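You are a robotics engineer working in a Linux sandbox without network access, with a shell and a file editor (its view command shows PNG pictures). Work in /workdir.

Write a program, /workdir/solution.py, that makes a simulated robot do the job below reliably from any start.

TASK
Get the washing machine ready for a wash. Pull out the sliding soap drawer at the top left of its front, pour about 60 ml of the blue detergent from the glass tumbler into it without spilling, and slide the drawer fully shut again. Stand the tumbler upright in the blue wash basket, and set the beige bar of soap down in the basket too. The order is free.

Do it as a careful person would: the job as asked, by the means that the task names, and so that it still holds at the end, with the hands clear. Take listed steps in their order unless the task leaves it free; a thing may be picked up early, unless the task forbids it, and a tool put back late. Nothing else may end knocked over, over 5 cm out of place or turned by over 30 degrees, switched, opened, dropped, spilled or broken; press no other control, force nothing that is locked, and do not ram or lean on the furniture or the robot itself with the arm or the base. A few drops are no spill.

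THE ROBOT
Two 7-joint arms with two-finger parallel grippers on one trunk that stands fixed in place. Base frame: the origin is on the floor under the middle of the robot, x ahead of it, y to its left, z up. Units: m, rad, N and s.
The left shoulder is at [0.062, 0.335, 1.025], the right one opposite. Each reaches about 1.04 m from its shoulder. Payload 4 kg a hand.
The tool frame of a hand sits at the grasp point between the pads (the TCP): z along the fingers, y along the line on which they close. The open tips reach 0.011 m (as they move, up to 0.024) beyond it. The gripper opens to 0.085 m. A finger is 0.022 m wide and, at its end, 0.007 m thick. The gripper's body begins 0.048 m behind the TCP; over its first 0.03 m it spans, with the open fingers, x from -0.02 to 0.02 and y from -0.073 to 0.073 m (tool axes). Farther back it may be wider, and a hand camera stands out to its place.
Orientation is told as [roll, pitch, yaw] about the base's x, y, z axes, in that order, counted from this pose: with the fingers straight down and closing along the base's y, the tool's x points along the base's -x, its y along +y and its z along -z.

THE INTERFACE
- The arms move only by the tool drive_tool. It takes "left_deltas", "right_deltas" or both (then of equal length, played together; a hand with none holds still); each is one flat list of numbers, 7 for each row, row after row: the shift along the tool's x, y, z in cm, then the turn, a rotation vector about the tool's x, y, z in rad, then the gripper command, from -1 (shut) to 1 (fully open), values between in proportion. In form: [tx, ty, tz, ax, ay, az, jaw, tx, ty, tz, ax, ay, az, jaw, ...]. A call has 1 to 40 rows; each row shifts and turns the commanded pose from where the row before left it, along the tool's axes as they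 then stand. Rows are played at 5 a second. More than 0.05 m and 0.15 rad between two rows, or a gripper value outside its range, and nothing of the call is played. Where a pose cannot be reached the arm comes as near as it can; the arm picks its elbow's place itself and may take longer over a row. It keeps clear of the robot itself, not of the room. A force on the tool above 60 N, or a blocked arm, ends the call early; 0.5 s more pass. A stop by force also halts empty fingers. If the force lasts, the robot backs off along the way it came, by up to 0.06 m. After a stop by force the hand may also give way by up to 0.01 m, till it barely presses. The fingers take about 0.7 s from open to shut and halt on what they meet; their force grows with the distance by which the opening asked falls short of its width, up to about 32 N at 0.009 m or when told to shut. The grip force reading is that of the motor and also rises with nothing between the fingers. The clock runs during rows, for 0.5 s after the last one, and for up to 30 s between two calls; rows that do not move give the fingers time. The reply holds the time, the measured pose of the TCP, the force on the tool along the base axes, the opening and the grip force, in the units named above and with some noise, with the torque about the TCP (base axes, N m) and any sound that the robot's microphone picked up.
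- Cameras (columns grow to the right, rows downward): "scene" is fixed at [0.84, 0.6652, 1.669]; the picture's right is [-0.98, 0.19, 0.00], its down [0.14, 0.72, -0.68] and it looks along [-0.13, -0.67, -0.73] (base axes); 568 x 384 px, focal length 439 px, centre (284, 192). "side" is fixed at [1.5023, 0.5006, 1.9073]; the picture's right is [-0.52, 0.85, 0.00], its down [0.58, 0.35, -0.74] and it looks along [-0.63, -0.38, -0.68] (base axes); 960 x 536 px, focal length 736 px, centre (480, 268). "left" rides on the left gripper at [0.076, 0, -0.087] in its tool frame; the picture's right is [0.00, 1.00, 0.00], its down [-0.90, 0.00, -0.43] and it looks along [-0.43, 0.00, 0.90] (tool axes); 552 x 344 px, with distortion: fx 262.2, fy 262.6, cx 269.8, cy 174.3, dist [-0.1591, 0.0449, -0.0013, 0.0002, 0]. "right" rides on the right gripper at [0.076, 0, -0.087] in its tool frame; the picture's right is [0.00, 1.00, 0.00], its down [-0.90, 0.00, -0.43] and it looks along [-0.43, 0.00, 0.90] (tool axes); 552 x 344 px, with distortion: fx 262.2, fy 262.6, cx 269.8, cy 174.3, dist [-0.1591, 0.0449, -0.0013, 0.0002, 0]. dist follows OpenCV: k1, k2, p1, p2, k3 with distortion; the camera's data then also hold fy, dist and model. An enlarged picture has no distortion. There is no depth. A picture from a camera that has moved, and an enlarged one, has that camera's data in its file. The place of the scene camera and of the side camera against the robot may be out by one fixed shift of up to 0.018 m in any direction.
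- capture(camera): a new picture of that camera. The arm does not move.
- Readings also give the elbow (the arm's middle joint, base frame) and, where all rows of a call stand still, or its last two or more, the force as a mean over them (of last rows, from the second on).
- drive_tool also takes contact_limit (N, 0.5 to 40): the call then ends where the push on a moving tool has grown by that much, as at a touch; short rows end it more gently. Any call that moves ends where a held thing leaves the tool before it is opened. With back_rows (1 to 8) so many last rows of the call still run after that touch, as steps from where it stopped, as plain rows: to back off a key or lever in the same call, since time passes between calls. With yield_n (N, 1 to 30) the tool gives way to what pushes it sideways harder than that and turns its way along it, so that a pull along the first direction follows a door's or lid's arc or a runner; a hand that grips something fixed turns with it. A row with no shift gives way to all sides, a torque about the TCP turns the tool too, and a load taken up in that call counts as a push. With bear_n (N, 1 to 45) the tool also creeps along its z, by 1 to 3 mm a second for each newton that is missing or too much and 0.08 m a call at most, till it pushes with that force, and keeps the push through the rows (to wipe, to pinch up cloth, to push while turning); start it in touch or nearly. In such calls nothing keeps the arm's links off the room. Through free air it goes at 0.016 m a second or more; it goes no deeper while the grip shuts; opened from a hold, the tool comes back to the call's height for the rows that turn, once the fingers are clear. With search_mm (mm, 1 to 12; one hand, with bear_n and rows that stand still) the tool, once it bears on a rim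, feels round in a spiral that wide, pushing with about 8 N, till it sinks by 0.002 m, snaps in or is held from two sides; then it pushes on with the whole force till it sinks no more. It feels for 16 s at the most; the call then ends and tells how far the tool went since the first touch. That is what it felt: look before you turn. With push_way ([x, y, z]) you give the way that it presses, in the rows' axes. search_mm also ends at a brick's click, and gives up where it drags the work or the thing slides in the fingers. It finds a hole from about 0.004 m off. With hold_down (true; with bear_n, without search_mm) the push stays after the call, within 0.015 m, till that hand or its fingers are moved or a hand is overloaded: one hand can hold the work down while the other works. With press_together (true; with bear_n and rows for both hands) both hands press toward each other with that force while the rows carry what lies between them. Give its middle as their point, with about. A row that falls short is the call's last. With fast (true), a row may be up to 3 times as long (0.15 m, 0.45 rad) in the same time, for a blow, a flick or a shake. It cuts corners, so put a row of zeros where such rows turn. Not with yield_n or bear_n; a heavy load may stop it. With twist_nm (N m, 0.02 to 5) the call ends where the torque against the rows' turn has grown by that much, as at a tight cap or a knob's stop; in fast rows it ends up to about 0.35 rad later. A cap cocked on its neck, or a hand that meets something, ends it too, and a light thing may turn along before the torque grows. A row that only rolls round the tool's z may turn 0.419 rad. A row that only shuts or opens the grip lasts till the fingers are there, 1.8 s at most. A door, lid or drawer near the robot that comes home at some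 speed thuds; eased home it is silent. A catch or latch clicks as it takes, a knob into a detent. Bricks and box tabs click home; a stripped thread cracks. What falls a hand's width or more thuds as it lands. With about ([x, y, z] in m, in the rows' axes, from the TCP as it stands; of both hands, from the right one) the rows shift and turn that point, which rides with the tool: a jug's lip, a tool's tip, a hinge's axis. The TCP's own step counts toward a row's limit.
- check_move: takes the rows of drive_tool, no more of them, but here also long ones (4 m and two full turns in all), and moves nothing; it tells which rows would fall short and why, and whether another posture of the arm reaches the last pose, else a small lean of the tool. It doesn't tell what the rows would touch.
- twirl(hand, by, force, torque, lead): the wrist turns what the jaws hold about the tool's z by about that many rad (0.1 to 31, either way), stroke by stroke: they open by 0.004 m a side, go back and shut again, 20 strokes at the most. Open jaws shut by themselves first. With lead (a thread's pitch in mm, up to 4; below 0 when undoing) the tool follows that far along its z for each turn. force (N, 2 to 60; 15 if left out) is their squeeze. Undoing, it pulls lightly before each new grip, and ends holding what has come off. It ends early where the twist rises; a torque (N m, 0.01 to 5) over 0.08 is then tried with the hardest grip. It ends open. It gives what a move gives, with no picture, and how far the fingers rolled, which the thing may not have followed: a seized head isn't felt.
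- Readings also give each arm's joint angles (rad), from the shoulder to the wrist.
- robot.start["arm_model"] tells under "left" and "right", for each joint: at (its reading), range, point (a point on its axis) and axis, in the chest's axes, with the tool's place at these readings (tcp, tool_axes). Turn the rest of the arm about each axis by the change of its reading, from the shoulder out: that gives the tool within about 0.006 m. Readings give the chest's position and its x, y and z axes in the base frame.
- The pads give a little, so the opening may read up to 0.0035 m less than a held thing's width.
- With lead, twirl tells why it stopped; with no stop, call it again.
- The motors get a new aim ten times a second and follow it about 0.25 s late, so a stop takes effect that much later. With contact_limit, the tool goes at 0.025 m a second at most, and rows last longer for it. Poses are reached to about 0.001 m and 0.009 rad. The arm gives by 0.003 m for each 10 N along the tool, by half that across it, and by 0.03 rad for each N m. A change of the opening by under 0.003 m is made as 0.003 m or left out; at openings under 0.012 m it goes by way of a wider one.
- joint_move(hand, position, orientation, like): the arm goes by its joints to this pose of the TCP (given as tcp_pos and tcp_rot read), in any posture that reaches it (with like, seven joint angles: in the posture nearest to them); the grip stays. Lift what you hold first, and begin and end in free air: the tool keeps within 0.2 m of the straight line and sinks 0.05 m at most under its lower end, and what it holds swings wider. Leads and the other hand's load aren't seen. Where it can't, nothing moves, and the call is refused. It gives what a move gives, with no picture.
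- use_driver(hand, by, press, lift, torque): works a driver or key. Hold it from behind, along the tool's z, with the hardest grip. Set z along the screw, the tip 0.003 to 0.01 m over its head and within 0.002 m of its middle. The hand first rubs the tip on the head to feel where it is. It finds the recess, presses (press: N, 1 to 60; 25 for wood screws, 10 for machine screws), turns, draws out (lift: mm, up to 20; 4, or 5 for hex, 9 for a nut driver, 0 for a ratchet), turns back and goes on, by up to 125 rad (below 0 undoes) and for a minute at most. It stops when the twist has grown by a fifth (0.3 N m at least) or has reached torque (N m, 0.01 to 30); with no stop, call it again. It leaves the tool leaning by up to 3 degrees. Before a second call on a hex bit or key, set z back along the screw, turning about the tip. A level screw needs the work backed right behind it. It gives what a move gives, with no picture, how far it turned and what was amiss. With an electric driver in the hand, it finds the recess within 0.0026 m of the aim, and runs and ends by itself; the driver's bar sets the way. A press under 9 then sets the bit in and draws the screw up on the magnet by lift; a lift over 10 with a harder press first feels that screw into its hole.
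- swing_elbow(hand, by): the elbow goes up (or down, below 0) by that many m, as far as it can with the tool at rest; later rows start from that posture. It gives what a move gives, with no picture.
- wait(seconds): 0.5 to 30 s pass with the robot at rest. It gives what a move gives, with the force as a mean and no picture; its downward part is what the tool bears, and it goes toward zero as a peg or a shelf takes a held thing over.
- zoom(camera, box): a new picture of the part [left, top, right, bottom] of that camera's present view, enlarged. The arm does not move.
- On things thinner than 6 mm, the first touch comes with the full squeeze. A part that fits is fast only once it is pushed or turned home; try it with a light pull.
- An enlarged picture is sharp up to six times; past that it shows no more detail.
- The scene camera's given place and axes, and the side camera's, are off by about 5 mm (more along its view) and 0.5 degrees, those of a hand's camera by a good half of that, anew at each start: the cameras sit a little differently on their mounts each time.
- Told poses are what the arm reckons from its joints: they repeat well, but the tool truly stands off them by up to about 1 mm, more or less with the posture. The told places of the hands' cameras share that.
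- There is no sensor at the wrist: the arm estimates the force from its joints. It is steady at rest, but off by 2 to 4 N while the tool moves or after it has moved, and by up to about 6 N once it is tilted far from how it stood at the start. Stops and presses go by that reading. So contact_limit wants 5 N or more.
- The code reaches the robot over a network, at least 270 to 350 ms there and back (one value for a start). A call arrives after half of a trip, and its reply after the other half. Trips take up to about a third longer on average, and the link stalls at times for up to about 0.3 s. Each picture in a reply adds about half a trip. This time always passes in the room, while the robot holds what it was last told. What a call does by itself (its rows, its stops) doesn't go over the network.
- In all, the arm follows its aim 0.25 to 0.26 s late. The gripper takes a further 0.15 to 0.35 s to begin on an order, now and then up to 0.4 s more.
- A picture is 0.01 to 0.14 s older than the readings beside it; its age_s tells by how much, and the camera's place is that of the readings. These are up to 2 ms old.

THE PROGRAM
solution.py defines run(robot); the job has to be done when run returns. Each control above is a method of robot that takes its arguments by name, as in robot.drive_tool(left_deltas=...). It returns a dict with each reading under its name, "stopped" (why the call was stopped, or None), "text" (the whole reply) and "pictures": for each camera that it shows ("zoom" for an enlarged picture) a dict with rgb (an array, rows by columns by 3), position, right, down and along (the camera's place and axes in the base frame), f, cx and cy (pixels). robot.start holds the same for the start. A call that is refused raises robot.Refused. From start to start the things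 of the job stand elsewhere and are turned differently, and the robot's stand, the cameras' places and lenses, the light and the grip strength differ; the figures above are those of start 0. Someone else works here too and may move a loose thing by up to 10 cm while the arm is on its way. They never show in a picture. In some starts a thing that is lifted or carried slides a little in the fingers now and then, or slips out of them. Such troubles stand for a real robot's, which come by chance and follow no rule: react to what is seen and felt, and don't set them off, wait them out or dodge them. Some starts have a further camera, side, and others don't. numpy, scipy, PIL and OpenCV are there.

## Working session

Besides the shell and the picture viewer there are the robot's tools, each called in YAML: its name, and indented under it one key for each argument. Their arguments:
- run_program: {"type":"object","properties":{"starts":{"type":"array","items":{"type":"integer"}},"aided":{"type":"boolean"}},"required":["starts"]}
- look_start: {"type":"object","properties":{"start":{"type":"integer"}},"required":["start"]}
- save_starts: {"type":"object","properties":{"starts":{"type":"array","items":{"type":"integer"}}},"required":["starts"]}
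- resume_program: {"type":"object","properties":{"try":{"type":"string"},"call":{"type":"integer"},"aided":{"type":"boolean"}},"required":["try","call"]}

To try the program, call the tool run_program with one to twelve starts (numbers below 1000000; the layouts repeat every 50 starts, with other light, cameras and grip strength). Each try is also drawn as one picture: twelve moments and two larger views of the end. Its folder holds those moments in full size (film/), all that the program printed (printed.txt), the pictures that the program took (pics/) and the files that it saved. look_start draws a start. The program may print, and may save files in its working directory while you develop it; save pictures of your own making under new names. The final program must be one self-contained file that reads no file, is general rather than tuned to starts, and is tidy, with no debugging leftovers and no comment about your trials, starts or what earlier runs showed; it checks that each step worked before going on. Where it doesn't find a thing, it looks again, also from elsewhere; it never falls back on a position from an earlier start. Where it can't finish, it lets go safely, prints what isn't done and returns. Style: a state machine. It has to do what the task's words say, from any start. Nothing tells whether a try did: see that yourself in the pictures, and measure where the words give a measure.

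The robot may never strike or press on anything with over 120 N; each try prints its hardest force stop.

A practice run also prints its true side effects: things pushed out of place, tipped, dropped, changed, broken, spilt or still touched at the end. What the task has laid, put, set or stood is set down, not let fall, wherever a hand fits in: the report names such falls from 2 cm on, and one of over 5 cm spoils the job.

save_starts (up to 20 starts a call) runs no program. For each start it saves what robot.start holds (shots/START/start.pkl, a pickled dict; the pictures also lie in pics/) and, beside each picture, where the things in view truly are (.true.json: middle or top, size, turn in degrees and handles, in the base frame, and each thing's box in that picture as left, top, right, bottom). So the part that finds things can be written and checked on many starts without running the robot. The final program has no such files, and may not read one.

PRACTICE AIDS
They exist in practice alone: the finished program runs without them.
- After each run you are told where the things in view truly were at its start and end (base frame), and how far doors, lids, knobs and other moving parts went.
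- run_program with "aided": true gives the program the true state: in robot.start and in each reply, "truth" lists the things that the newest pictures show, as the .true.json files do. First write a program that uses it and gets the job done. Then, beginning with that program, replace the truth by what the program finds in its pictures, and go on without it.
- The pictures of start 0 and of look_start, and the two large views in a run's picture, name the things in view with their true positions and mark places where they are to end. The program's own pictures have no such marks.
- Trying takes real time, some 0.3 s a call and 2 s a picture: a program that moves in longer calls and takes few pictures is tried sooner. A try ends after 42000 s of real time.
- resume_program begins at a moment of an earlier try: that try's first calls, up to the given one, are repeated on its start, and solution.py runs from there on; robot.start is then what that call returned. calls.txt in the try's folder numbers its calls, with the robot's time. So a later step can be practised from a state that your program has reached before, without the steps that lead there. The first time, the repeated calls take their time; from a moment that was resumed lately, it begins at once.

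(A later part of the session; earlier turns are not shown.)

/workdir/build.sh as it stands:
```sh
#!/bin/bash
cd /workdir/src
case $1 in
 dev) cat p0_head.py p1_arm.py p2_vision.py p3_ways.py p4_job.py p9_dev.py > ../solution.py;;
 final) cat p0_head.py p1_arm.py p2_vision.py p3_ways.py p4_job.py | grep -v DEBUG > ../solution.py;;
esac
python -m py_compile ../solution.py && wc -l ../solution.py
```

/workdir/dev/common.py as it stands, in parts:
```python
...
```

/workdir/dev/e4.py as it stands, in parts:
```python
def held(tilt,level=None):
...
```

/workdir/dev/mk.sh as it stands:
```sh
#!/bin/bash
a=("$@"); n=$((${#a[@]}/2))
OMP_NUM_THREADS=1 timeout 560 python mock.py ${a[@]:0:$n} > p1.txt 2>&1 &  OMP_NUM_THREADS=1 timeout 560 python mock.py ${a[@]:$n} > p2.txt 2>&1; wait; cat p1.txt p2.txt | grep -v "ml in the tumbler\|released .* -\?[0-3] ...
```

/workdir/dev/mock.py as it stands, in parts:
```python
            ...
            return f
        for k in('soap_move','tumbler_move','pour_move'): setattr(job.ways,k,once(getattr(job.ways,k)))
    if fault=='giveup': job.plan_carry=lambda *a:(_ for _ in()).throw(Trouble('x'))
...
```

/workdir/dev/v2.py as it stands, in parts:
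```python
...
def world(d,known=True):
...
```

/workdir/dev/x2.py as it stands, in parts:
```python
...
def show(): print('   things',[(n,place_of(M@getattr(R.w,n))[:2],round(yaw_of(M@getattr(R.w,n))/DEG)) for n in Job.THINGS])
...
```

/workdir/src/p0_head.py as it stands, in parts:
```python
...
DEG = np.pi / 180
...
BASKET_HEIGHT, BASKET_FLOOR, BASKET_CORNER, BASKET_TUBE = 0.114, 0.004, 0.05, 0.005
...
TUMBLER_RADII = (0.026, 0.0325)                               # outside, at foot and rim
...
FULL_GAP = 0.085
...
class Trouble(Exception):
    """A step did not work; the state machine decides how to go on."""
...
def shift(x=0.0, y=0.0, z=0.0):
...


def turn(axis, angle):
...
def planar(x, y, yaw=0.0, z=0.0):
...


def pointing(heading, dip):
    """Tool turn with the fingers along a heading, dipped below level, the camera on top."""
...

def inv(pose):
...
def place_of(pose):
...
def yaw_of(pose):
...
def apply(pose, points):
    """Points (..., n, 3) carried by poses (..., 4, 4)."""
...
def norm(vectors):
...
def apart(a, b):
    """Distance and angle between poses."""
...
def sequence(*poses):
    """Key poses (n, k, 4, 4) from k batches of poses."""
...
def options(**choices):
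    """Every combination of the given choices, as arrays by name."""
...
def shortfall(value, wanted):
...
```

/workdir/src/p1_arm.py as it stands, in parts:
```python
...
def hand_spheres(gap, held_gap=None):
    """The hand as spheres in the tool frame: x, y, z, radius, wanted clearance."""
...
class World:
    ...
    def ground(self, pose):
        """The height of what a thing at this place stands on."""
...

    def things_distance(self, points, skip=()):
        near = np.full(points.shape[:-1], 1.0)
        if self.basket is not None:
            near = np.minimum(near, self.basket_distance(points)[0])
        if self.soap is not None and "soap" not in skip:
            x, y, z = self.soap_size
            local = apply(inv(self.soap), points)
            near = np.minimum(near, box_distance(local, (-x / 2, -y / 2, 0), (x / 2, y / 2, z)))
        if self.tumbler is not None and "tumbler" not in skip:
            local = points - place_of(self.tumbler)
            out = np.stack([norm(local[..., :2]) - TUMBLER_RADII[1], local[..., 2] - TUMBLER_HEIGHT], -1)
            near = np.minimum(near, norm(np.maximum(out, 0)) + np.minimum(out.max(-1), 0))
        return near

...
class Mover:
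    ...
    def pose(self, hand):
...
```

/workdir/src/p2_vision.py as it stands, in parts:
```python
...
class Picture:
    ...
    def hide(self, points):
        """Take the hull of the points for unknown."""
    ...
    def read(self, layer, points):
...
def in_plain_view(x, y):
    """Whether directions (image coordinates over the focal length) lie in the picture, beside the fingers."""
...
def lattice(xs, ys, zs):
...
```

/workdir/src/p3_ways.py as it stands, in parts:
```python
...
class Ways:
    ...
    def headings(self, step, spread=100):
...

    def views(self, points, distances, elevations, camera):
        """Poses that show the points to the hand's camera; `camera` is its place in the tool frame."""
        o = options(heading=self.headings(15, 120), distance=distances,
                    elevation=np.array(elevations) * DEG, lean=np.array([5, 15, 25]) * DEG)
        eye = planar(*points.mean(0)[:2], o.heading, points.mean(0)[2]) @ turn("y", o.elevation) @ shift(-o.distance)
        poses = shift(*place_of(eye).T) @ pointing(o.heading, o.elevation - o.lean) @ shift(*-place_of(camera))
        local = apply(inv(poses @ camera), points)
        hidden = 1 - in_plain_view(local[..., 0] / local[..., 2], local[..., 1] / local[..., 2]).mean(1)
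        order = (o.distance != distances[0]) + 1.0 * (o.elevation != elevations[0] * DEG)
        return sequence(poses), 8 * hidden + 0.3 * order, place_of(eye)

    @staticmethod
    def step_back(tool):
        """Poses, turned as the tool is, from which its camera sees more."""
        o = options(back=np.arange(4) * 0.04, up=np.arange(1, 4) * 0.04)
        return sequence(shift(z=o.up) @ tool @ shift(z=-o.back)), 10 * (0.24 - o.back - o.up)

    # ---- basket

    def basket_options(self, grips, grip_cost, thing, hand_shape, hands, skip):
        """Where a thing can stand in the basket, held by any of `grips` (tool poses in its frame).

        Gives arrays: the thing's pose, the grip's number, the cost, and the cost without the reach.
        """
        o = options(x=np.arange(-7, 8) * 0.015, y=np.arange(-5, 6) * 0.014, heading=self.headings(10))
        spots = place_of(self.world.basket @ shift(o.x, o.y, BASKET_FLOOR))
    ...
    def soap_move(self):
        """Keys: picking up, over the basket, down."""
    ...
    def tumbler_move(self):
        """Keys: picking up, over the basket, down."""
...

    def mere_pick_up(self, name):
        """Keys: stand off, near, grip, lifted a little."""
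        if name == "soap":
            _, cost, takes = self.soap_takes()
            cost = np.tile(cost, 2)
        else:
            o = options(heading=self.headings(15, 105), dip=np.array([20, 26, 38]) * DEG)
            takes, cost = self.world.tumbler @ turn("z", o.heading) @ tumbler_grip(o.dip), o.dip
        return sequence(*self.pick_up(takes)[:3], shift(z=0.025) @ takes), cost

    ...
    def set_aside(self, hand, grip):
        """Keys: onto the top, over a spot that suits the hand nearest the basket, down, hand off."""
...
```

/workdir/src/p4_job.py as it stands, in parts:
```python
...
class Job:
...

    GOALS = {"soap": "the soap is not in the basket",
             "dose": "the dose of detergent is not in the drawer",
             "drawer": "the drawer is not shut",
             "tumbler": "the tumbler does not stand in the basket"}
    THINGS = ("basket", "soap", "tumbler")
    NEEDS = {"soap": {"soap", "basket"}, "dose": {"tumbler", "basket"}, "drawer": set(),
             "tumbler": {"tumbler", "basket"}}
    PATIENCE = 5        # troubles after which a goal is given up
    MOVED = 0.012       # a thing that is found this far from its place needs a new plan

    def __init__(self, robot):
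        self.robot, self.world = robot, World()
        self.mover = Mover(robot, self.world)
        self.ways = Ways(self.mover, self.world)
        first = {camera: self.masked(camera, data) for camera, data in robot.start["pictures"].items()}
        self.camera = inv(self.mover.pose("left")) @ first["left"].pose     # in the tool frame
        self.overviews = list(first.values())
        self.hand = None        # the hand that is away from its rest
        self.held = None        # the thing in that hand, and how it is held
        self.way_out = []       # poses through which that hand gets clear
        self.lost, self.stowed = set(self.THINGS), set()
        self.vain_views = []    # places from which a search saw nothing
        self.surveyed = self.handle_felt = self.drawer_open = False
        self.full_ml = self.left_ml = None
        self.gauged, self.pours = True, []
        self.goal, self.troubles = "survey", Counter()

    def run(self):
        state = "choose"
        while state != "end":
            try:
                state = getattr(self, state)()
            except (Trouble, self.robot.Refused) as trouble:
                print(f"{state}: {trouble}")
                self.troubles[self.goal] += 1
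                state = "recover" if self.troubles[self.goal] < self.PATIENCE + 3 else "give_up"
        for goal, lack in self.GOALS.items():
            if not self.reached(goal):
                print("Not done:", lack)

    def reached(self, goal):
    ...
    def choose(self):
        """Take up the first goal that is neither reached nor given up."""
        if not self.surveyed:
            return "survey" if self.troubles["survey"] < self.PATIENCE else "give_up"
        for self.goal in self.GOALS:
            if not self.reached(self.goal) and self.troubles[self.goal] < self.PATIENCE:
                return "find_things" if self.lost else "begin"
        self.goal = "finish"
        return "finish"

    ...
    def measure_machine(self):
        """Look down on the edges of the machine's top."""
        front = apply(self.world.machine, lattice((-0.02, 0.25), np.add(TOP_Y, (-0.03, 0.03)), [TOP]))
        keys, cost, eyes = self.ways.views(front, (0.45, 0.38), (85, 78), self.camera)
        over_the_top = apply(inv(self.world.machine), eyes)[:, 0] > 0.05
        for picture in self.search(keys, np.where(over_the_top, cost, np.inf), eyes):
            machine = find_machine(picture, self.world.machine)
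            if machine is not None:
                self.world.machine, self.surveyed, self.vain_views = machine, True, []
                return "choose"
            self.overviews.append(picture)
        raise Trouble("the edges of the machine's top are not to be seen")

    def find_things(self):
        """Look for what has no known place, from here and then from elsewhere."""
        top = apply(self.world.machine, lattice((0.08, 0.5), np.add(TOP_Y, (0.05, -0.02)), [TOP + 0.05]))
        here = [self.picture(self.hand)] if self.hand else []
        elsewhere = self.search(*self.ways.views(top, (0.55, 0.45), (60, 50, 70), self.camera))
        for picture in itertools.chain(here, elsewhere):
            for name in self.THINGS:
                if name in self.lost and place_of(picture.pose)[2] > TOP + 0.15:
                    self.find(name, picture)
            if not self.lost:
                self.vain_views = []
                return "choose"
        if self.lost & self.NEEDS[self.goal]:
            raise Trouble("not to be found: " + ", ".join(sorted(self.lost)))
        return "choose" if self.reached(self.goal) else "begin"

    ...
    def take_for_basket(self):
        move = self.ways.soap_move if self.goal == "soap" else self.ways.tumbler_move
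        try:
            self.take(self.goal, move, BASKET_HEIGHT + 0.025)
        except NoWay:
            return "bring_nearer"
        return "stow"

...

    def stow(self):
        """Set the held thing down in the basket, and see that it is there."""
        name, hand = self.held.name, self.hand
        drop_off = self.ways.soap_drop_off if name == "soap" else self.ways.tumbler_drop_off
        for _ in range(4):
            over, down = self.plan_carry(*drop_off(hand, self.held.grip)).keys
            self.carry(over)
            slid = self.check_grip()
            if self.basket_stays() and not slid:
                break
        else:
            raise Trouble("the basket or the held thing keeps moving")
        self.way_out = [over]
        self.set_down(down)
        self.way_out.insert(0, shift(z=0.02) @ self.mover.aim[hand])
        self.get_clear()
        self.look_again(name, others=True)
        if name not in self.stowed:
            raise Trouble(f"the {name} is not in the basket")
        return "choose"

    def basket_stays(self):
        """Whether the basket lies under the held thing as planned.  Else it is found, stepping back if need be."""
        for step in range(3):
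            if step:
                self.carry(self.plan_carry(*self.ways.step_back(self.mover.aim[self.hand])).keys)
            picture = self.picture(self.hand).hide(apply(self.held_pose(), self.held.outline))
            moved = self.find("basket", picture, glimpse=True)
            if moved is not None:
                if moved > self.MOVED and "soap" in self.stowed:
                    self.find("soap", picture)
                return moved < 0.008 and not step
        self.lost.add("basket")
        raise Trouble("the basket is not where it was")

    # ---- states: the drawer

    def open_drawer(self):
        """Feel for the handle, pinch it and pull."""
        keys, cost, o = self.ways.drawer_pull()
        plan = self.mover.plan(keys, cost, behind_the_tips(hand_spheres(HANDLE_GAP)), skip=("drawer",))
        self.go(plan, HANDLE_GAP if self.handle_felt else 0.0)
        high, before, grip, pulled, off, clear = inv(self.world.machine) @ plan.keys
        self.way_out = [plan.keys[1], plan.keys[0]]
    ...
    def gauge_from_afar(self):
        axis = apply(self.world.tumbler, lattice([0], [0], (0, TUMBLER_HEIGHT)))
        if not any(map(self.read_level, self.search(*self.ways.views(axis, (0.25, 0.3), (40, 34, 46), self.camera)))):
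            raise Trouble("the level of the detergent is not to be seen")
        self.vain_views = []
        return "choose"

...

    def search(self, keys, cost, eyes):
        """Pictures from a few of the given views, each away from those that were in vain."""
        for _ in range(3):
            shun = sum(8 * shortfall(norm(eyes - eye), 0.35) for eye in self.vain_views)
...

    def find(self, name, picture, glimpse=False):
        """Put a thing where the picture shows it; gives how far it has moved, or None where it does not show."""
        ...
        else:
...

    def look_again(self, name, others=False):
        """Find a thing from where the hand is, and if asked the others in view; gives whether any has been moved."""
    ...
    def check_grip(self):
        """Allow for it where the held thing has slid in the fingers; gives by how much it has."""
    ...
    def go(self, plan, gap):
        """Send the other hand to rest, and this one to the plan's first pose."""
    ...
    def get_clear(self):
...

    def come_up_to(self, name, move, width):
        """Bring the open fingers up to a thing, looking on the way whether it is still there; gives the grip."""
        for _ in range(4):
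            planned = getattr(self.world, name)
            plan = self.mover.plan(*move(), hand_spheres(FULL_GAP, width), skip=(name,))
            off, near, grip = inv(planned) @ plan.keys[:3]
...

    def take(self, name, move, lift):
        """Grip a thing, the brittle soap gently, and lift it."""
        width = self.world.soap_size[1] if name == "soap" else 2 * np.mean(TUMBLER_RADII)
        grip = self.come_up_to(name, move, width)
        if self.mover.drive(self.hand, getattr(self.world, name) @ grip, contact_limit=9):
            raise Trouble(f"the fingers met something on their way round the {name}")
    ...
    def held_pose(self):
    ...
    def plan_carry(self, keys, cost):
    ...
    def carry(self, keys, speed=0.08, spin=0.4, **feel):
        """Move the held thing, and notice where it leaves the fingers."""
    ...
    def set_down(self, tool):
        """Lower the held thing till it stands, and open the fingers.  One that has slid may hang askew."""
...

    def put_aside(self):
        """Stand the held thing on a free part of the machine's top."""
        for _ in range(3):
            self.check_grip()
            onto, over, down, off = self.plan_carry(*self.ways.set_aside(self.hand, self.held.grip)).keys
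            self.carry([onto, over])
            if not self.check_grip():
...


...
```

```bash
cd /workdir/src; cat > ../dev/ed.py <<'E'
def sub(f,pairs):
    f='/workdir/src/'+f; s=open(f).read()
    for a,b in pairs:
        assert s.count(a)==1,(f,a,s.count(a))
        s=s.replace(a,b)
    open(f,'w').write(s)
def between(f,a,b,new):
    f='/workdir/src/'+f; s=open(f).read(); assert s.count(a)==1,(a,s.count(a)); i=s.index(a); j=s.index(b,i+1)
    open(f,'w').write(s[:i]+new+s[j:])
E
cd ../dev; python - <<'E'
from ed import *
between('p3_ways.py','    def views(','    # ---- basket','''    def views(self, points, distances, elevations, camera, dip=None):
        """Poses that show the points to a camera at this place in the tool frame; the fingers at `dip`, if given."""
        o = options(heading=self.headings(15, 120), distance=distances,
                    elevation=np.array(elevations) * DEG, lean=np.array([5, 15, 25]) * DEG)
        middle = points.mean(0)
        eyes = place_of(planar(*middle[:2], o.heading, middle[2]) @ turn("y", o.elevation) @ shift(-o.distance))
        dips = o.elevation - o.lean if dip is None else dip
        poses = shift(*eyes.T) @ pointing(o.heading, dips) @ shift(*-place_of(camera))
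        local = apply(inv(poses @ camera), points)
        hidden = 1 - in_plain_view(local[..., 0] / local[..., 2], local[..., 1] / local[..., 2]).mean(1)
        order = (o.distance != distances[0]) + 1.0 * (o.elevation != elevations[0] * DEG)
        return sequence(poses), 8 * hidden + 0.3 * order, eyes

''')
sub('p4_job.py',[
('''    PATIENCE = 5        # troubles after which a goal is given up
''','''    # The goals in their order, each with the number of troubles after which it is passed over.
    ORDER = (("soap", 3), ("dose", 6), ("drawer", 5), ("soap", 6), ("tumbler", 6))
    PATIENCE = 9        # troubles with one goal after which the job is given up
'''),
("< self.PATIENCE + 3 else","< self.PATIENCE else"),
('''            return "survey" if self.troubles["survey"] < self.PATIENCE else "give_up"
        for self.goal in self.GOALS:
            if not self.reached(self.goal) and self.troubles[self.goal] < self.PATIENCE:
''','''            return "survey" if self.troubles["survey"] < 5 else "give_up"
        for self.goal, patience in self.ORDER:
            if not self.reached(self.goal) and self.troubles[self.goal] < patience:
'''),
('''        keys, cost, eyes = self.ways.views(front, (0.45, 0.38), (85, 78), self.camera)
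        over_the_top = apply(inv(self.world.machine), eyes)[:, 0] > 0.05
        for picture in self.search(keys, np.where(over_the_top, cost, np.inf), eyes):
''','''        for picture in self.search(front, (0.45, 0.38), (85, 78), from_x=0.05):
'''),
('''        elsewhere = self.search(*self.ways.views(top, (0.55, 0.45), (60, 50, 70), self.camera))
        for picture in itertools.chain(here, elsewhere):
''','''        for picture in itertools.chain(here, self.search(top, (0.55, 0.45), (60, 50, 70))):
'''),
('''        move = self.ways.soap_move if self.goal == "soap" else self.ways.tumbler_move
        try:
            self.take(self.goal, move, BASKET_HEIGHT + 0.025)
''','''        try:
            self.take(self.goal, lambda: self.ways.basket_move(self.goal), BASKET_HEIGHT + 0.025)
'''),
("self.search(*self.ways.views(axis, (0.25, 0.3), (40, 34, 46), self.camera))","self.search(axis, (0.25, 0.3), (40, 34, 46))"),
('''    def come_up_to(self, name, move, width):
''','''    def width(self, name):
        return self.world.soap_size[1] if name == "soap" else 2 * np.mean(TUMBLER_RADII)

    def plan_take(self, name, keys, cost):
        return self.mover.plan(keys, cost, hand_spheres(FULL_GAP, self.width(name)), skip=(name,))

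    def come_up_to(self, name, move):
'''),
("plan = self.mover.plan(*move(), hand_spheres(FULL_GAP, width), skip=(name,))","plan = self.plan_take(name, *move())"),
('''        width = self.world.soap_size[1] if name == "soap" else 2 * np.mean(TUMBLER_RADII)
        grip = self.come_up_to(name, move, width)
''','''        grip, width = self.come_up_to(name, move), self.width(name)
'''),
('''        self.held = None
        yaw = yaw_of(pose) if name == "soap" else 0.0
        setattr(self.world, name, planar(*place_of(pose)[:2], yaw, self.world.ground(pose)))
''','''        self.held = None
        self.world.stand(name, pose)
'''),
('''            onto, over, down, off = self.plan_carry(*self.ways.set_aside(self.hand, self.held.grip)).keys
''','''            onto, over, down, off = self.way_aside()
'''),
('''    def put_aside(self):
''','''    def way_aside(self):
        """Keys that set the held thing on the top, if possible where it can be taken on to the basket."""
        name, plans = self.held.name, []
        keys, cost = self.ways.set_aside(self.hand, self.held.grip)
        for _ in range(10):
            try:
                plans.append(self.plan_carry(keys, cost))
                self.world.stand(name, plans[-1].keys[2] @ inv(self.held.grip))
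                self.plan_take(name, *self.ways.basket_move(name))
                return plans[-1].keys
            except NoWay:
                if not plans:
                    raise
                far, angle = apart(keys[:, 2], plans[-1].keys[2])
                cost = cost + 10 * ((far < 0.07) & (angle < 35 * DEG))
            finally:
                setattr(self.world, name, None)
        return plans[0].keys

    def put_aside(self):
'''),
])
between('p4_job.py','    def basket_stays(','    # ---- states: the drawer','''    def basket_stays(self):
        """Whether the basket lies under the held thing as planned.  Else it is found, from elsewhere if need be."""
        around = apply(self.world.basket, lattice((-0.2, 0.2), (-0.16, 0.16), [BASKET_HEIGHT]))
        pictures = itertools.chain([self.picture(self.hand)], self.search(around, (0.4, 0.33), (55, 45, 65)))
        for stepped_back, picture in enumerate(pictures):
            moved = self.find("basket", picture.hide(apply(self.held_pose(), self.held.outline)), glimpse=True)
            if moved is not None:
                if moved > self.MOVED and "soap" in self.stowed:
                    self.find("soap", picture)
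                return moved < 0.008 and not stepped_back
        self.lost.add("basket")
        raise Trouble("the basket is not where it was")

''')
between('p4_job.py','    def search(','    def find(','''    def search(self, points, distances, elevations, from_x=-np.inf):
        """Pictures of the points from a few places (beyond an x of the machine), away from those tried in vain."""
        dip = -np.arcsin(self.held.grip[2, 2]) if self.held else None
        keys, cost, eyes = self.ways.views(points, distances, elevations, self.camera, dip)
        cost[apply(inv(self.world.machine), eyes)[:, 0] < from_x] = np.inf
        for _ in range(3):
            shunned = cost + sum(8 * shortfall(norm(eyes - eye), 0.35) for eye in self.vain_views)
            if self.held:
                plan = self.plan_carry(keys, shunned)
                self.carry(plan.keys)
            else:
                plan = self.mover.plan(keys, shunned, hand_spheres(FULL_GAP) + (0, 0, 0, 0.03, 0.03))
                self.go(plan, FULL_GAP)
            yield self.picture(self.hand)
            self.vain_views.append(eyes[plan.index])

''')
sub('p3_ways.py',[('''    def mere_pick_up(''','''    def basket_move(self, name):
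        return self.soap_move() if name == "soap" else self.tumbler_move()

    def mere_pick_up(''')])
sub('p1_arm.py',[('''    def things_distance(''','''    def stand(self, name, pose):
        """Note that a thing stands under this pose."""
        setattr(self, name, planar(*place_of(pose)[:2], yaw_of(pose) if name == "soap" else 0.0, self.ground(pose)))

    def things_distance(''')])
E
sed -i "s/for k in('soap_move','tumbler_move','pour_move')/for k in('soap_move','pour_move')/" mock.py
./mk.sh $(for i in $(seq 0 49); do echo $i:move; done) > o.txt; grep -c "True True" o.txt; awk '/^==/{h=$2;next} /! /{m=$0;next} /calls/{if($0!~/True True/)print h,m,$0;next} {print h,m,$0}' o.txt | cut -c1-150
```

```text
50
1:move   ! moved basket   released soap 10 mm up
14:move   ! moved soap stow: the basket or the held thing keeps moving
48:move   ! moved soap   released soap 10 mm up
```

```bash
cd /workdir/dev; python - <<'E'
from ed import *
between('p4_job.py','    def stow(','    # ---- states: the drawer','''    def stow(self):
        """Set the held thing down in the basket, and see that it is there."""
        name, hand, stepped_back = self.held.name, self.hand, False
        drop_off = self.ways.soap_drop_off if name == "soap" else self.ways.tumbler_drop_off
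        for _ in range(5):
            over, down = self.plan_carry(*drop_off(hand, self.held.grip)).keys
            self.carry(over)
            slid, moved = self.check_grip(), self.glimpse_basket(self.picture(hand))
            if moved is None and not stepped_back:
                stepped_back = self.step_back_from_basket()
            elif not slid and (moved or 0) < 0.008:
                break
        else:
            raise Trouble("the basket or the held thing keeps moving")
        self.way_out = [over]
        self.set_down(down)
        self.way_out.insert(0, shift(z=0.02) @ self.mover.aim[hand])
        self.get_clear()
        self.look_again(name, others=True)
        if name not in self.stowed:
            raise Trouble(f"the {name} is not in the basket")
        return "choose"

    def glimpse_basket(self, picture):
        """Find the basket past the held thing; gives how far it has moved, or None where it does not show."""
        moved = self.find("basket", picture.hide(apply(self.held_pose(), self.held.outline)), glimpse=True)
        if (moved or 0) > self.MOVED and "soap" in self.stowed:
            self.find("soap", picture)
        return moved

    def step_back_from_basket(self):
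        around = apply(self.world.basket, lattice((-0.2, 0.2), (-0.16, 0.16), [BASKET_HEIGHT]))
        for picture in self.search(around, (0.4, 0.33), (55, 45, 65)):
            if self.glimpse_basket(picture) is not None:
                return True
        self.lost.add("basket")
        raise Trouble("the basket is not where it was")

''')
sub('p4_job.py',[
("self.world.machine, self.surveyed, self.vain_views = machine, True, []","self.world.machine, self.surveyed = machine, True"),
("""                self.vain_views = []
                return "choose"
""","""                return "choose"
"""),
("""        self.vain_views = []
        return "choose"
""","""        return "choose"
"""),
])
E
./mk.sh 14:move 3:move 20:move 6:nearer 7:slip 9:slide 10:slip 11:slide; cd ..; ./build.sh dev
```

```text
== 14:move
  ! moved soap
  calls 85 ml 50 drawer 0.000 in True True 12s
== 3:move
  ! moved basket
  calls 97 ml 50 drawer 0.000 in True True 8s
== 20:move
  ! moved basket
  calls 90 ml 50 drawer 0.000 in True True 9s
== 6:nearer
  calls 120 ml 50 drawer 0.000 in True True 12s
== 7:slip
  ! slip tumbler 0.023
  released tumbler 23 mm up
take_to_pour: the tumbler has slipped from the fingers
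  calls 135 ml 50 drawer 0.000 in True True 13s
== 9:slide
  ! slide soap 0.046
take_for_basket: the soap has slid in the fingers
  calls 112 ml 50 drawer 0.000 in True True 10s
== 10:slip
  ! slip tumbler 0.023
  released tumbler 23 mm up
take_to_pour: the tumbler has slipped from the fingers
  calls 121 ml 50 drawer 0.000 in True True 10s
== 11:slide
  ! slide soap 0.061
take_for_basket: the soap has slid in the fingers
  calls 125 ml 50 drawer 0.000 in True True 10s
1999 ../solution.py
```

run_program:
  starts: [50,53,55,64,81,98]

```text
start 50: the program ran to its end; ended at 358 s after 143 calls; force stops 0; side effects: none; picture: runs/015_start50/film.png
truly, at the start (base frame, m): washing machine soap drawer middle [0.872, 0.098, 0.77], slid to 0.0 (shut 0.0, open 0.2); detergent tumbler middle [0.883, 0.043, 0.895], turned 148.0 degrees; wash basket middle [0.993, -0.133, 0.905], turned 41.0 degrees; laundry soap middle [0.638, -0.155, 0.87], turned 109.0 degrees; washing machine start button middle [0.501, -0.154, 0.76], slid to -0.0 (shut 0.0, open 0.002); red pepper middle [0.47, -0.401, 0.815], turned -135.0 degrees; washing machine power button middle [0.575, -0.08, 0.76], slid to -0.0 (shut 0.0, open 0.002)
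truly, at the end (base frame, m): washing machine soap drawer middle [0.872, 0.098, 0.77], slid to -0.0 (shut 0.0, open 0.2); detergent tumbler middle [1.029, -0.1, 0.899], turned 104.0 degrees; wash basket middle [0.993, -0.133, 0.905], turned 41.0 degrees; laundry soap middle [0.995, -0.169, 0.874], turned 175.0 degrees; pepper roaster lid middle [0.358, -0.697, 0.938], turned to -0.0 degrees (shut 0.0, open 100.0); pepper roaster dial middle [0.263, -0.602, 0.838], turned to 0.0 degrees (shut 0.0, open 180.0); pepper roaster middle [0.381, -0.72, 0.861], turned -135.0 degrees
truly, parts that move: washing machine soap drawer slides from 0 (shut) to 200 (open) mm: 0 at the start, 0 to 169.2 on the way, -0 at the end; washing machine start button slides from 0 (shut) to 2 (open) mm: -0 at the start, -0 to -0 on the way, -0 at the end; washing machine power button slides from 0 (shut) to 2 (open) mm: -0 at the start, -0 to -0 on the way, -0 at the end; pepper roaster lid turns from 0 (shut) to 100 (open) degrees: -0 at the start, -0 to -0 on the way, -0 at the end; pepper roaster dial turns from 0 (shut) to 180 (open) degrees: 0 at the start, 0 to 0 on the way, 0 at the end; washing machine program dial turns from 0 (shut) to 315 (open) degrees: -0 at the start, -0 to -0 on the way, -0 at the end; washing machine door turns from 0 (shut) to 130 (open) degrees: 0 at the start, 0 to 0 on the way, 0 at the end; cold tap turns from 0 (shut) to 85 (open) degrees: 0 at the start, 0 to 0 on the way, 0 at the end
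100 ml in the tumbler, 0 ml poured
39 ml in the tumbler, 61 ml poured
== end #143 t=357 wall=1480

start 53: the program ran to its end; ended at 448 s after 184 calls; force stops 0; side effects: none; picture: runs/015_start53/film.png
truly, at the start (base frame, m): washing machine soap drawer middle [0.872, 0.098, 0.77], slid to 0.0 (shut 0.0, open 0.2); detergent tumbler middle [0.894, 0.071, 0.895], turned -66.0 degrees; wash basket middle [0.924, -0.225, 0.905], turned -149.0 degrees; laundry soap middle [0.616, -0.157, 0.87], turned -124.0 degrees; washing machine start button middle [0.501, -0.154, 0.76], slid to -0.0 (shut 0.0, open 0.002)
truly, at the end (base frame, m): washing machine soap drawer middle [0.872, 0.098, 0.77], slid to -0.0 (shut 0.0, open 0.2); detergent tumbler middle [0.92, -0.292, 0.899], turned -82.0 degrees; wash basket middle [0.924, -0.225, 0.905], turned -149.0 degrees; laundry soap middle [0.956, -0.215, 0.874], turned -175.0 degrees; pepper roaster lid middle [0.358, -0.697, 0.938], turned to -0.0 degrees (shut 0.0, open 100.0); pepper roaster dial middle [0.263, -0.602, 0.838], turned to 0.0 degrees (shut 0.0, open 180.0); pepper roaster middle [0.381, -0.72, 0.861], turned -135.0 degrees
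truly, parts that move: washing machine soap drawer slides from 0 (shut) to 200 (open) mm: 0 at the start, 0 to 169 on the way, -0 at the end; washing machine start button slides from 0 (shut) to 2 (open) mm: -0 at the start, -0 to -0 on the way, -0 at the end; pepper roaster lid turns from 0 (shut) to 100 (open) degrees: -0 at the start, -0 to -0 on the way, -0 at the end; pepper roaster dial turns from 0 (shut) to 180 (open) degrees: 0 at the start, 0 to 0 on the way, 0 at the end; washing machine program dial turns from 0 (shut) to 315 (open) degrees: -0 at the start, -0 to -0 on the way, -0 at the end; washing machine power button slides from 0 (shut) to 2 (open) mm: -0 at the start, -0 to -0 on the way, -0 at the end; linen cupboard left door turns from 0 (shut) to 100 (open) degrees: 0 at the start, 0 to 0 on the way, 0 at the end; washing machine door turns from 0 (shut) to 130 (open) degrees: 0 at the start, 0 to 0 on the way, 0 at the end
take_for_basket: the soap does not sit well between the fingers
108 ml in the tumbler, 0 ml poured
45 ml in the tumbler, 63 ml poured
== end #184 t=448 wall=1676

start 55: the program ran to its end; ended at 500 s after 185 calls; force stops 0; side effects: none; picture: runs/015_start55/film.png
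truly, at the start (base frame, m): washing machine soap drawer middle [0.597, 0.186, 0.77], slid to 0.0 (shut 0.0, open 0.2); detergent tumbler middle [0.64, 0.175, 0.895], turned -98.0 degrees; wash basket middle [0.887, 0.132, 0.905], turned -9.0 degrees; laundry soap middle [0.596, -0.143, 0.87], turned -132.0 degrees; washing machine program dial middle [0.506, 0.005, 0.776], turned to -0.0 degrees (shut 0.0, open 315.0)
truly, at the end (base frame, m): washing machine soap drawer middle [0.597, 0.186, 0.77], slid to -0.0 (shut 0.0, open 0.2); detergent tumbler middle [0.909, 0.089, 0.899], turned -99.0 degrees; wash basket middle [0.887, 0.132, 0.905], turned -9.0 degrees; laundry soap middle [0.856, 0.14, 0.874], turned -150.0 degrees
truly, parts that move: washing machine soap drawer slides from 0 (shut) to 200 (open) mm: 0 at the start, 0 to 169.5 on the way, -0 at the end; washing machine program dial turns from 0 (shut) to 315 (open) degrees: -0 at the start, -0 to -0 on the way, -0 at the end; washing machine power button slides from 0 (shut) to 2 (open) mm: -0 at the start, -0 to -0 on the way, -0 at the end; pepper roaster lid turns from 0 (shut) to 100 (open) degrees: -0 at the start, -0 to -0 on the way, -0 at the end; pepper roaster dial turns from 0 (shut) to 180 (open) degrees: 0 at the start, 0 to 0 on the way, 0 at the end; washing machine door turns from 0 (shut) to 130 (open) degrees: 0 at the start, 0 to 0 on the way, 0 at the end
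103 ml in the tumbler, 0 ml poured
41 ml in the tumbler, 62 ml poured
shut_drawer: the arm fell short of its aim
recover: the arm fell short of its aim
shut_drawer: the arm fell short of its aim
recover: the arm fell short of its aim
shut_drawer: the arm fell short of its aim
recover: the arm fell short of its aim
bring_nearer: no clear way for the arm
Not done: the drawer is not shut
== end #185 t=500 wall=1877

start 64: the program ran to its end; ended at 486 s after 201 calls; force stops 0; side effects: none; picture: runs/015_start64/film.png
truly, at the start (base frame, m): washing machine soap drawer middle [0.685, -0.547, 0.77], slid to 0.0 (shut 0.0, open 0.2); detergent tumbler middle [0.687, -0.58, 0.895], turned -6.0 degrees; wash basket middle [0.598, -0.832, 0.905], turned -35.0 degrees; laundry soap middle [0.337, -0.52, 0.87], turned -90.0 degrees; washing machine start button middle [0.245, -0.464, 0.76], slid to -0.0 (shut 0.0, open 0.002); washing machine power button middle [0.35, -0.464, 0.76], slid to -0.0 (shut 0.0, open 0.002); washing machine program dial middle [0.505, -0.456, 0.776], turned to -0.0 degrees (shut 0.0, open 315.0); red pepper middle [0.048, -0.616, 0.815], turned 180.0 degrees
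truly, at the end (base frame, m): washing machine soap drawer middle [0.685, -0.547, 0.77], slid to -0.0 (shut 0.0, open 0.2); detergent tumbler middle [0.647, -0.884, 0.899], turned -18.0 degrees; wash basket middle [0.598, -0.832, 0.905], turned -35.0 degrees; laundry soap middle [0.576, -0.823, 0.874], turned 130.0 degrees; pepper roaster lid middle [-0.24, -0.746, 0.938], turned to -0.0 degrees (shut 0.0, open 100.0); red pepper middle [0.048, -0.616, 0.815], turned 180.0 degrees; pepper roaster dial middle [-0.24, -0.612, 0.838], turned to 0.0 degrees (shut 0.0, open 180.0); pepper roaster middle [-0.24, -0.778, 0.861], turned 180.0 degrees
truly, parts that move: washing machine soap drawer slides from 0 (shut) to 200 (open) mm: 0 at the start, 0 to 168.9 on the way, -0 at the end; washing machine start button slides from 0 (shut) to 2 (open) mm: -0 at the start, -0 to -0 on the way, -0 at the end; washing machine power button slides from 0 (shut) to 2 (open) mm: -0 at the start, -0 to -0 on the way, -0 at the end; washing machine program dial turns from 0 (shut) to 315 (open) degrees: -0 at the start, -0 to -0 on the way, -0 at the end; pepper roaster dial turns from 0 (shut) to 180 (open) degrees: 0 at the start, 0 to 0 on the way, 0 at the end; pepper roaster lid turns from 0 (shut) to 100 (open) degrees: -0 at the start, -0 to -0 on the way, -0 at the end; linen cupboard left door turns from 0 (shut) to 100 (open) degrees: 0 at the start, 0 to 0 on the way, 0 at the end; boiler tap turns from 0 (shut) to 90 (open) degrees: 0 at the start, 0 to 0 on the way, 0 at the end
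   #40 t=102 stop: stopped in row 5 (right hand): the held thing left the tool; the comma F=[0.2, -1.4, 0.3]
take_for_basket: the soap has slipped from the fingers
109 ml in the tumbler, 0 ml poured
51 ml in the tumbler, 58 ml poured
== end #201 t=486 wall=1708

start 81: the program ran to its end; ended at 394 s after 164 calls; force stops 0; side effects: none; picture: runs/015_start81/film.png
truly, at the start (base frame, m): washing machine soap drawer middle [0.497, 0.686, 0.77], slid to 0.0 (shut 0.0, open 0.2); detergent tumbler middle [0.528, 0.687, 0.895], turned 142.0 degrees; wash basket middle [0.766, 0.501, 0.905], turned 96.0 degrees; laundry soap middle [0.464, 0.322, 0.87], turned 122.0 degrees; washing machine program dial middle [0.406, 0.505, 0.776], turned to -0.0 degrees (shut 0.0, open 315.0)
truly, at the end (base frame, m): washing machine soap drawer middle [0.497, 0.686, 0.77], slid to -0.0 (shut 0.0, open 0.2); detergent tumbler middle [0.826, 0.43, 0.899], turned 133.0 degrees; wash basket middle [0.766, 0.501, 0.905], turned 96.0 degrees; laundry soap middle [0.763, 0.543, 0.874], turned 170.0 degrees; pepper roaster dial middle [0.562, -0.24, 0.838], turned to 0.0 degrees (shut 0.0, open 180.0); pepper roaster lid middle [0.696, -0.24, 0.938], turned to -0.0 degrees (shut 0.0, open 100.0); washing machine program dial middle [0.406, 0.505, 0.776], turned to -0.0 degrees (shut 0.0, open 315.0)
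truly, parts that move: washing machine soap drawer slides from 0 (shut) to 200 (open) mm: 0 at the start, 0 to 148.7 on the way, -0 at the end; washing machine program dial turns from 0 (shut) to 315 (open) degrees: -0 at the start, -0 to -0 on the way, -0 at the end; pepper roaster lid turns from 0 (shut) to 100 (open) degrees: -0 at the start, -0 to -0 on the way, -0 at the end; pepper roaster dial turns from 0 (shut) to 180 (open) degrees: 0 at the start, 0 to 0 on the way, 0 at the end; washing machine door turns from 0 (shut) to 130 (open) degrees: 0 at the start, 0 to 0 on the way, 0 at the end; washing machine power button slides from 0 (shut) to 2 (open) mm: -0 at the start, -0 to -0 on the way, -0 at the end; boiler tap turns from 0 (shut) to 90 (open) degrees: 0 at the start, 0 to 0 on the way, 0 at the end
take_for_basket: the soap does not sit well between the fingers
take_for_basket: the soap does not sit well between the fingers
103 ml in the tumbler, 0 ml poured
44 ml in the tumbler, 59 ml poured
== end #164 t=394 wall=1541

start 98: the program ran to its end; ended at 427 s after 171 calls; force stops 0; side effects: none; picture: runs/015_start98/film.png
truly, at the start (base frame, m): washing machine soap drawer middle [0.836, 0.133, 0.77], slid to 0.0 (shut 0.0, open 0.2); detergent tumbler middle [0.877, 0.113, 0.895], turned -135.0 degrees; wash basket middle [1.006, -0.117, 0.905], turned 73.0 degrees; laundry soap middle [0.612, -0.127, 0.87], turned 30.0 degrees
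truly, at the end (base frame, m): washing machine soap drawer middle [0.836, 0.133, 0.77], slid to -0.0 (shut 0.0, open 0.2); detergent tumbler middle [1.016, -0.088, 0.899], turned -169.0 degrees; wash basket middle [1.005, -0.117, 0.905], turned 73.0 degrees; laundry soap middle [1.012, -0.162, 0.874], turned 15.0 degrees; pepper roaster lid middle [0.323, -0.662, 0.938], turned to -0.0 degrees (shut 0.0, open 100.0); pepper roaster dial middle [0.228, -0.567, 0.838], turned to 0.0 degrees (shut 0.0, open 180.0); pepper roaster middle [0.345, -0.684, 0.861], turned -135.0 degrees; red pepper middle [0.434, -0.366, 0.815], turned -135.0 degrees
truly, parts that move: washing machine soap drawer slides from 0 (shut) to 200 (open) mm: 0 at the start, 0 to 170.2 on the way, -0 at the end; pepper roaster lid turns from 0 (shut) to 100 (open) degrees: -0 at the start, -0 to -0 on the way, -0 at the end; pepper roaster dial turns from 0 (shut) to 180 (open) degrees: 0 at the start, 0 to 0 on the way, 0 at the end; washing machine program dial turns from 0 (shut) to 315 (open) degrees: -0 at the start, -0 to -0 on the way, -0 at the end; washing machine power button slides from 0 (shut) to 2 (open) mm: -0 at the start, -0 to -0 on the way, -0 at the end; washing machine door turns from 0 (shut) to 130 (open) degrees: 0 at the start, 0 to 0 on the way, 0 at the end; cold tap turns from 0 (shut) to 85 (open) degrees: 0 at the start, 0 to 0 on the way, 0 at the end
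gauge_from_afar: the level of the detergent is not to be seen
100 ml in the tumbler, 0 ml poured
41 ml in the tumbler, 59 ml poured
== end #171 t=426 wall=1617
```

```bash
cd /workdir/runs; ls -d 015*; sed -n '/ml poured/,$p' 015_start55/detail.txt | sed -n '/gauge/,$p' | cut -c1-130 | head -60
```

```text
015_start50
015_start53
015_start55
015_start64
015_start81
015_start98
== #91 t=233 wall=763 gauge
   #92 in hand [1. 0. 1.] [0.49 0.  ] gap 0.0573 F 22
   plan right cost 0.1 hd 30 dip 20
   plan left cost 0.3 hd -30 dip 45
   #94 in hand [0. 0. 1.] [0.46 0.  ] gap 0.0573 F 21
   #96 t=245 stop: stopped in row 14 (right hand): the force on the tool changed by as mu F=[-0.2, 1.9, -1.2]
   #99 tumbler [0.631 0.237] 0 moved 3 [0.62 0.   1.  ]
41 ml in the tumbler, 62 ml poured
== #100 t=249 wall=809 shut_drawer
   plan right cost 1.0 hd 24 dip 40
   #105 t=273 stop: stopped in row 19 (right hand): the force on the tool changed by as mu F=[-2.2, 2.2, -0.2]
   touch True tips at -0.0019
   #106 heard click
shut_drawer: the arm fell short of its aim
== #106 t=277 wall=1319 recover
recover: the arm fell short of its aim
== #108 t=285 wall=1340 recover
== #109 t=287 wall=1344 find_things
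   #110 basket none [ 9. 28. 45.  2.]
   #110 tumbler [1.037 0.287] 0 moved 410 [0.39 0.01 8.38]
   plan left cost 0.4 hd -45 dip 35
   #118 basket [0.887 0.134] 171 moved 6 [ 74. 100.  94.  -1.]
== #118 t=308 wall=1400 shut_drawer
   plan right cost 1.1 hd 24 dip 40
   touch False tips at 0.0021
shut_drawer: the arm fell short of its aim
== #128 t=348 wall=1498 recover
recover: the arm fell short of its aim
== #130 t=355 wall=1516 recover
== #131 t=357 wall=1519 find_things
   #132 basket none [17. 62. 75. -9.]
   #132 tumbler [1.025 0.251] 0 moved 38 [ 0.42  0.22 -2.  ]
   plan left cost 0.4 hd -45 dip 35
   #138 basket [0.886 0.134] 171 moved 1 [ 74. 100.  95.  -1.]
== #138 t=375 wall=1560 shut_drawer
   plan right cost 1.1 hd 24 dip 40
   touch False tips at 0.0023
shut_drawer: the arm fell short of its aim
== #148 t=413 wall=1657 recover
recover: the arm fell short of its aim
== #150 t=421 wall=1676 recover
== #151 t=422 wall=1679 find_things
   #152 basket none [17. 61. 81. -8.]
   #152 tumbler [1.011 0.25 ] 0 moved 14 [ 0.34  0.33 -2.  ]
   plan left cost 0.4 hd -45 dip 35
   #158 basket [0.887 0.134] 170 moved 1 [ 73. 100.  94.  -1.]
== #158 t=440 wall=1724 take_for_basket
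== #158 t=440 wall=1725 bring_nearer
bring_nearer: no clear way for the arm
== #158 t=440 wall=1725 recover
== #159 t=443 wall=1730 find_things
   #160 basket [0.887 0.134] 171 moved 1 [ 74. 100.  94.  -1.]
   #160 tumbler [0.634 0.236] 0 moved 378 [  0.78   0.16 -12.12]
== #160 t=443 wall=1734 take_for_basket
   plan left cost 0.2 hd -45 dip 45
   #162 tumbler [0.633 0.235] 0 moved 2 [ 0.91  0.   -6.62]
   #162 basket none [38. 39. 99.  2.]
   #162 soap none [0.41 0.39 0.16]
   #164 tumbler [0.632 0.235] 0 moved 1 [ 0.99  0.   -4.62]
   #166 tumbler [0.632 0.235] 0 moved 1 [ 0.99  0.   -4.12]
```

```bash
cd /workdir/runs; for s in 50 53 55 64 81 98; do echo "-- $s"; grep "in hand" 015_start$s/detail.txt | sed 's/in hand//; s/  */ /g; s/gap 0.0//' | tr '\n' '|' | cut -c1-1100; echo; done
```

```text
-- 50
 #32 [-4. -1. 8.] [0.78] 520 F 10| #34 [-0. -0. 0.] [0.78] 520 F 10| #36 [ 0. 0. -1.] [0.66] 520 F 10| #38 [-0. -0. 0.] [0.77] 520 F 10| #75 [-3. -1. 1.] [0.39 0. ] 595 F 40| #77 [-0. 0. -0.] [0.38 0. ] 595 F 39| #79 [-0. 0. 0.] [0.4 0. ] 595 F 39| #81 [ 1. 0. -2.] [0.61 0. ] 595 F 39| #83 [ 1. -1. 2.] [0.78 0. ] 595 F 39| #85 [ 1. -0. -1.] [0.57 0. ] 595 F 40| #87 [ 1. -0. -0.] [0.46 0. ] 595 F 40| #90 [ 1. -0. -0.] [0.59 0. ] 595 F 39| #94 [1. 1. 1.] [0.62 0. ] 595 F 39| #96 [ 0. -1. -0.] [0.55 0. ] 595 F 39| #125 [ 1. -1. 1.] [0.99 0. ] 605 F 39| #127 [0. 0. 0.] [0.99 0. ] 605 F 40| #129 [-1. -0. 1.] [0.95 0. ] 605 F 40| #131 [ 0. 0. -0.] [0.71 0. ] 605 F 39|

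-- 53
 #41 [-8. -6. 12.] [0.83] 528 F 9| #70 [-6. -5. 8.] [0.74] 531 F 9| #72 [-1. 0. 2.] [0.74] 528 F 8| #74 [-2. -0. 4.] [0.76] 528 F 8| #76 [ 1. 0. -3.] [0.77] 528 F 8| #115 [-2. -1. 2.] [0.64 0. ] 567 F 26| #117 [ 1. 0. -0.] [0.64 0. ] 567 F 26| #119 [0. 0. 0.] [0.65 0. ] 567 F 26| #121 [ 0. 0. -1.] [0.58 0. ] 567 F 26| #123 [1. 1. 2.] [0.79 0. ] 567 F 25| #125 [ 1. -0. 1.] [0.62 0. ] 567 F 26| #127 [0. 1. 1.] [0.51 0. ] 567 F 26| #130 [1. 0. 1.] [0.61 0. ] 567 F 25| #134 [0. 1. 2.] [0.54 0. ] 567 F 25| #136 [-1. -0. 1.] [0.4 0. ] 567 F 25| #165 [-3. -5. 3.] [0.97 0. ] 621 F 25| #167 [-0. -0. 0.] [0.97 0. ] 621 F 25| #169 [-1. -0. 1.] [0.99 0. ] 621 F 25| #171 [ 1. -0. -0.] [0.97 0.31] 621 F 26| #174 [-1. 0. 1.] [0.95 0. ] 621 F 26|

-- 55
 #29 [-3. -2. 7.] [0.77] 529 F 8| #31 [-0. -0. -0.] [0.76] 529 F 8| #33 [0. 0. 0.] [0.75] 529 F 7| #35 [-0. -1. 1.] [0.76] 529 F 8| #73 [ 1. -2. -0.] [0.48 0. ] 573 F 22| #75 [-0. 0. 1.] [0.39 0. ] 573 F 22| #77 [ 0. -0. 0.] [0.46 0. ] 573 F 22| #79 [ 1. 0. -1.] [0.49 0. ] 573 F 22| #81 [1. 1. 1.] [0.66 0. ] 573 F 21| #83 [ 1. -0. 1.] [0.58 0. ] 573 F 21| #85 [-0. 1. 1.] [0.57 0. ] 573 F 22| #88 [-0. 1. 1.] [0.69 0. ] 573 F 21| #92 [1. 0. 1.] [0.49 0. ] 573 F 22| #94 [0. 0. 1.] [0.46 0. ] 573 F 21| #169 [-3. 1. 3.] [0.98 0.34] 607 F 22| #171 [-1. -1. -1.] [0.98 0. ] 607 F 22| #173 [-0. 1. -0.] [0.9 0.3] 607 F 22| #175 [-0. -0. -0.] [0.9 0.24] 607 F 21|

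-- 64
 #37 [-2. 3. 6.] [0.47] 520 F 12| #39 [ 0. 0. -0.] [0.48] 515 F 12| #74 [-1. 3. 6.] [0.69] 520 F 11| #76 [ 1. -0. -2.] [0.66] 520 F 11| #78 [ 0. -1. 1.] [0.5] 520 F 11| #80 [-0. -1. -1.] [0.81] 520 F 12| #133 [ 3. 1. -1.] [0.61 0. ] 577 F 32| #135 [0. 0. 0.] [0.5 0.29] 577 F 32| #137 [-0. 0. 0.] [0.49 0. ] 577 F 33| #139 [0. 0. 0.] [0.5 0.23] 577 F 32| #141 [-0. 0. 2.] [0.6 0.22] 577 F 33| #143 [-0. 1. 0.] [0.6 0. ] 577 F 32| #145 [-0. 1. -0.] [0.59 0. ] 577 F 32| #148 [-0. 0. 0.] [0.67 0. ] 577 F 32| #152 [0. 0. 0.] [0.53 0. ] 577 F 32| #154 [-1. 0. 1.] [0.52 0. ] 577 F 32| #176 [ 3. 2. -2.] [0.94 0.42] 616 F 32| #178 [ 0. -0. -0.] [0.94 0.31] 616 F 33| #180 [-0. -1. 0.] [0.85 0. ] 616 F 33| #182 [ 4. -1. 4.] [0.88 0.06] 608 F 30| #191 [0. 0. 0.] [0.83 0. ] 608 F 30|

-- 81
 #23 [-3. 1. 12.] [0.89] 528 F 8| #43 [-3. 1. 12.] [0.88] 528 F 8| #57 [-3. 1. 11.] [0.88] 528 F 7| #59 [ 0. -0. -0.] [0.88] 528 F 7| #61 [1. 0. 0.] [0.86] 528 F 7| #63 [-3. -1. 5.] [0.91] 528 F 7| #66 [-0. 0. 1.] [0.88] 528 F 7| #98 [-2. -0. 1.] [0.48 0. ] 596 F 25| #100 [-1. 0. -0.] [0.49 0. ] 596 F 24| #102 [ 0. -0. 0.] [0.47 0. ] 596 F 25| #104 [ 1. 0. -0.] [0.72 0. ] 596 F 25| #106 [-1. 0. 2.] [0.72 0. ] 596 F 24| #108 [-1. 0. 3.] [0.62 0. ] 596 F 25| #110 [-1. -1. 2.] [0.47 0. ] 596 F 25| #113 [ 0. -1. 2.] [0.51 0.08] 596 F 24| #117 [ 1. -1. -1.] [0.71 0. ] 596 F 25| #119 [ 0. -1. 0.] [0.57 0. ] 596 F 24| #142 [-2. -1. 3.] [0.98 0. ] 612 F 25| #144 [-0. -0. 0.] [0.98 0. ] 612 F 24| #146 [-0. 1. 0.] [0.86 0. ] 612 F 25| #148 [1. 0. 4.] [0.96 0. ] 600 F 22| #151 [-0. -0. 0.] [0.95 0. ] 600 F 22| #156 [-1. -0. 0.] [0.95 0. ] 600 F 22|

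-- 98
 #31 [-7. -1. 8.] [0.63] 524 F 10| #33 [-1. 0. 2.] [0.63] 524 F 11| #35 [-1. 0. 1.] [0.64] 524 F 10| #37 [-1. -0. 2.] [0.65] 524 F 10| #105 [ 1. -2. 0.] [0.53 0. ] 576 F 28| #107 [-0. -0. 0.] [0.5 0. ] 576 F 29| #109 [-1. -0. 0.] [0.49 0. ] 576 F 29| #111 [0. 0. 0.] [0.59 0. ] 576 F 29| #113 [1. 1. 2.] [0.79 0. ] 576 F 28| #115 [1. 1. 1.] [0.64 0. ] 576 F 29| #117 [1. 0. 0.] [0.53 0. ] 576 F 28| #120 [1. 0. 0.] [0.64 0. ] 576 F 28| #124 [ 1. -0. 0.] [0.6 0. ] 576 F 29| #126 [ 0. -1. 0.] [0.48 0.13] 576 F 28| #154 [-0. -1. 1.] [1. 0.] 612 F 29| #156 [-0. 0. 0.] [1. 0.] 612 F 29| #158 [-0. 0. 1.] [1. 0.] 612 F 29| #160 [-1. 1. -0.] [0.89 0.35] 612 F 29|
```

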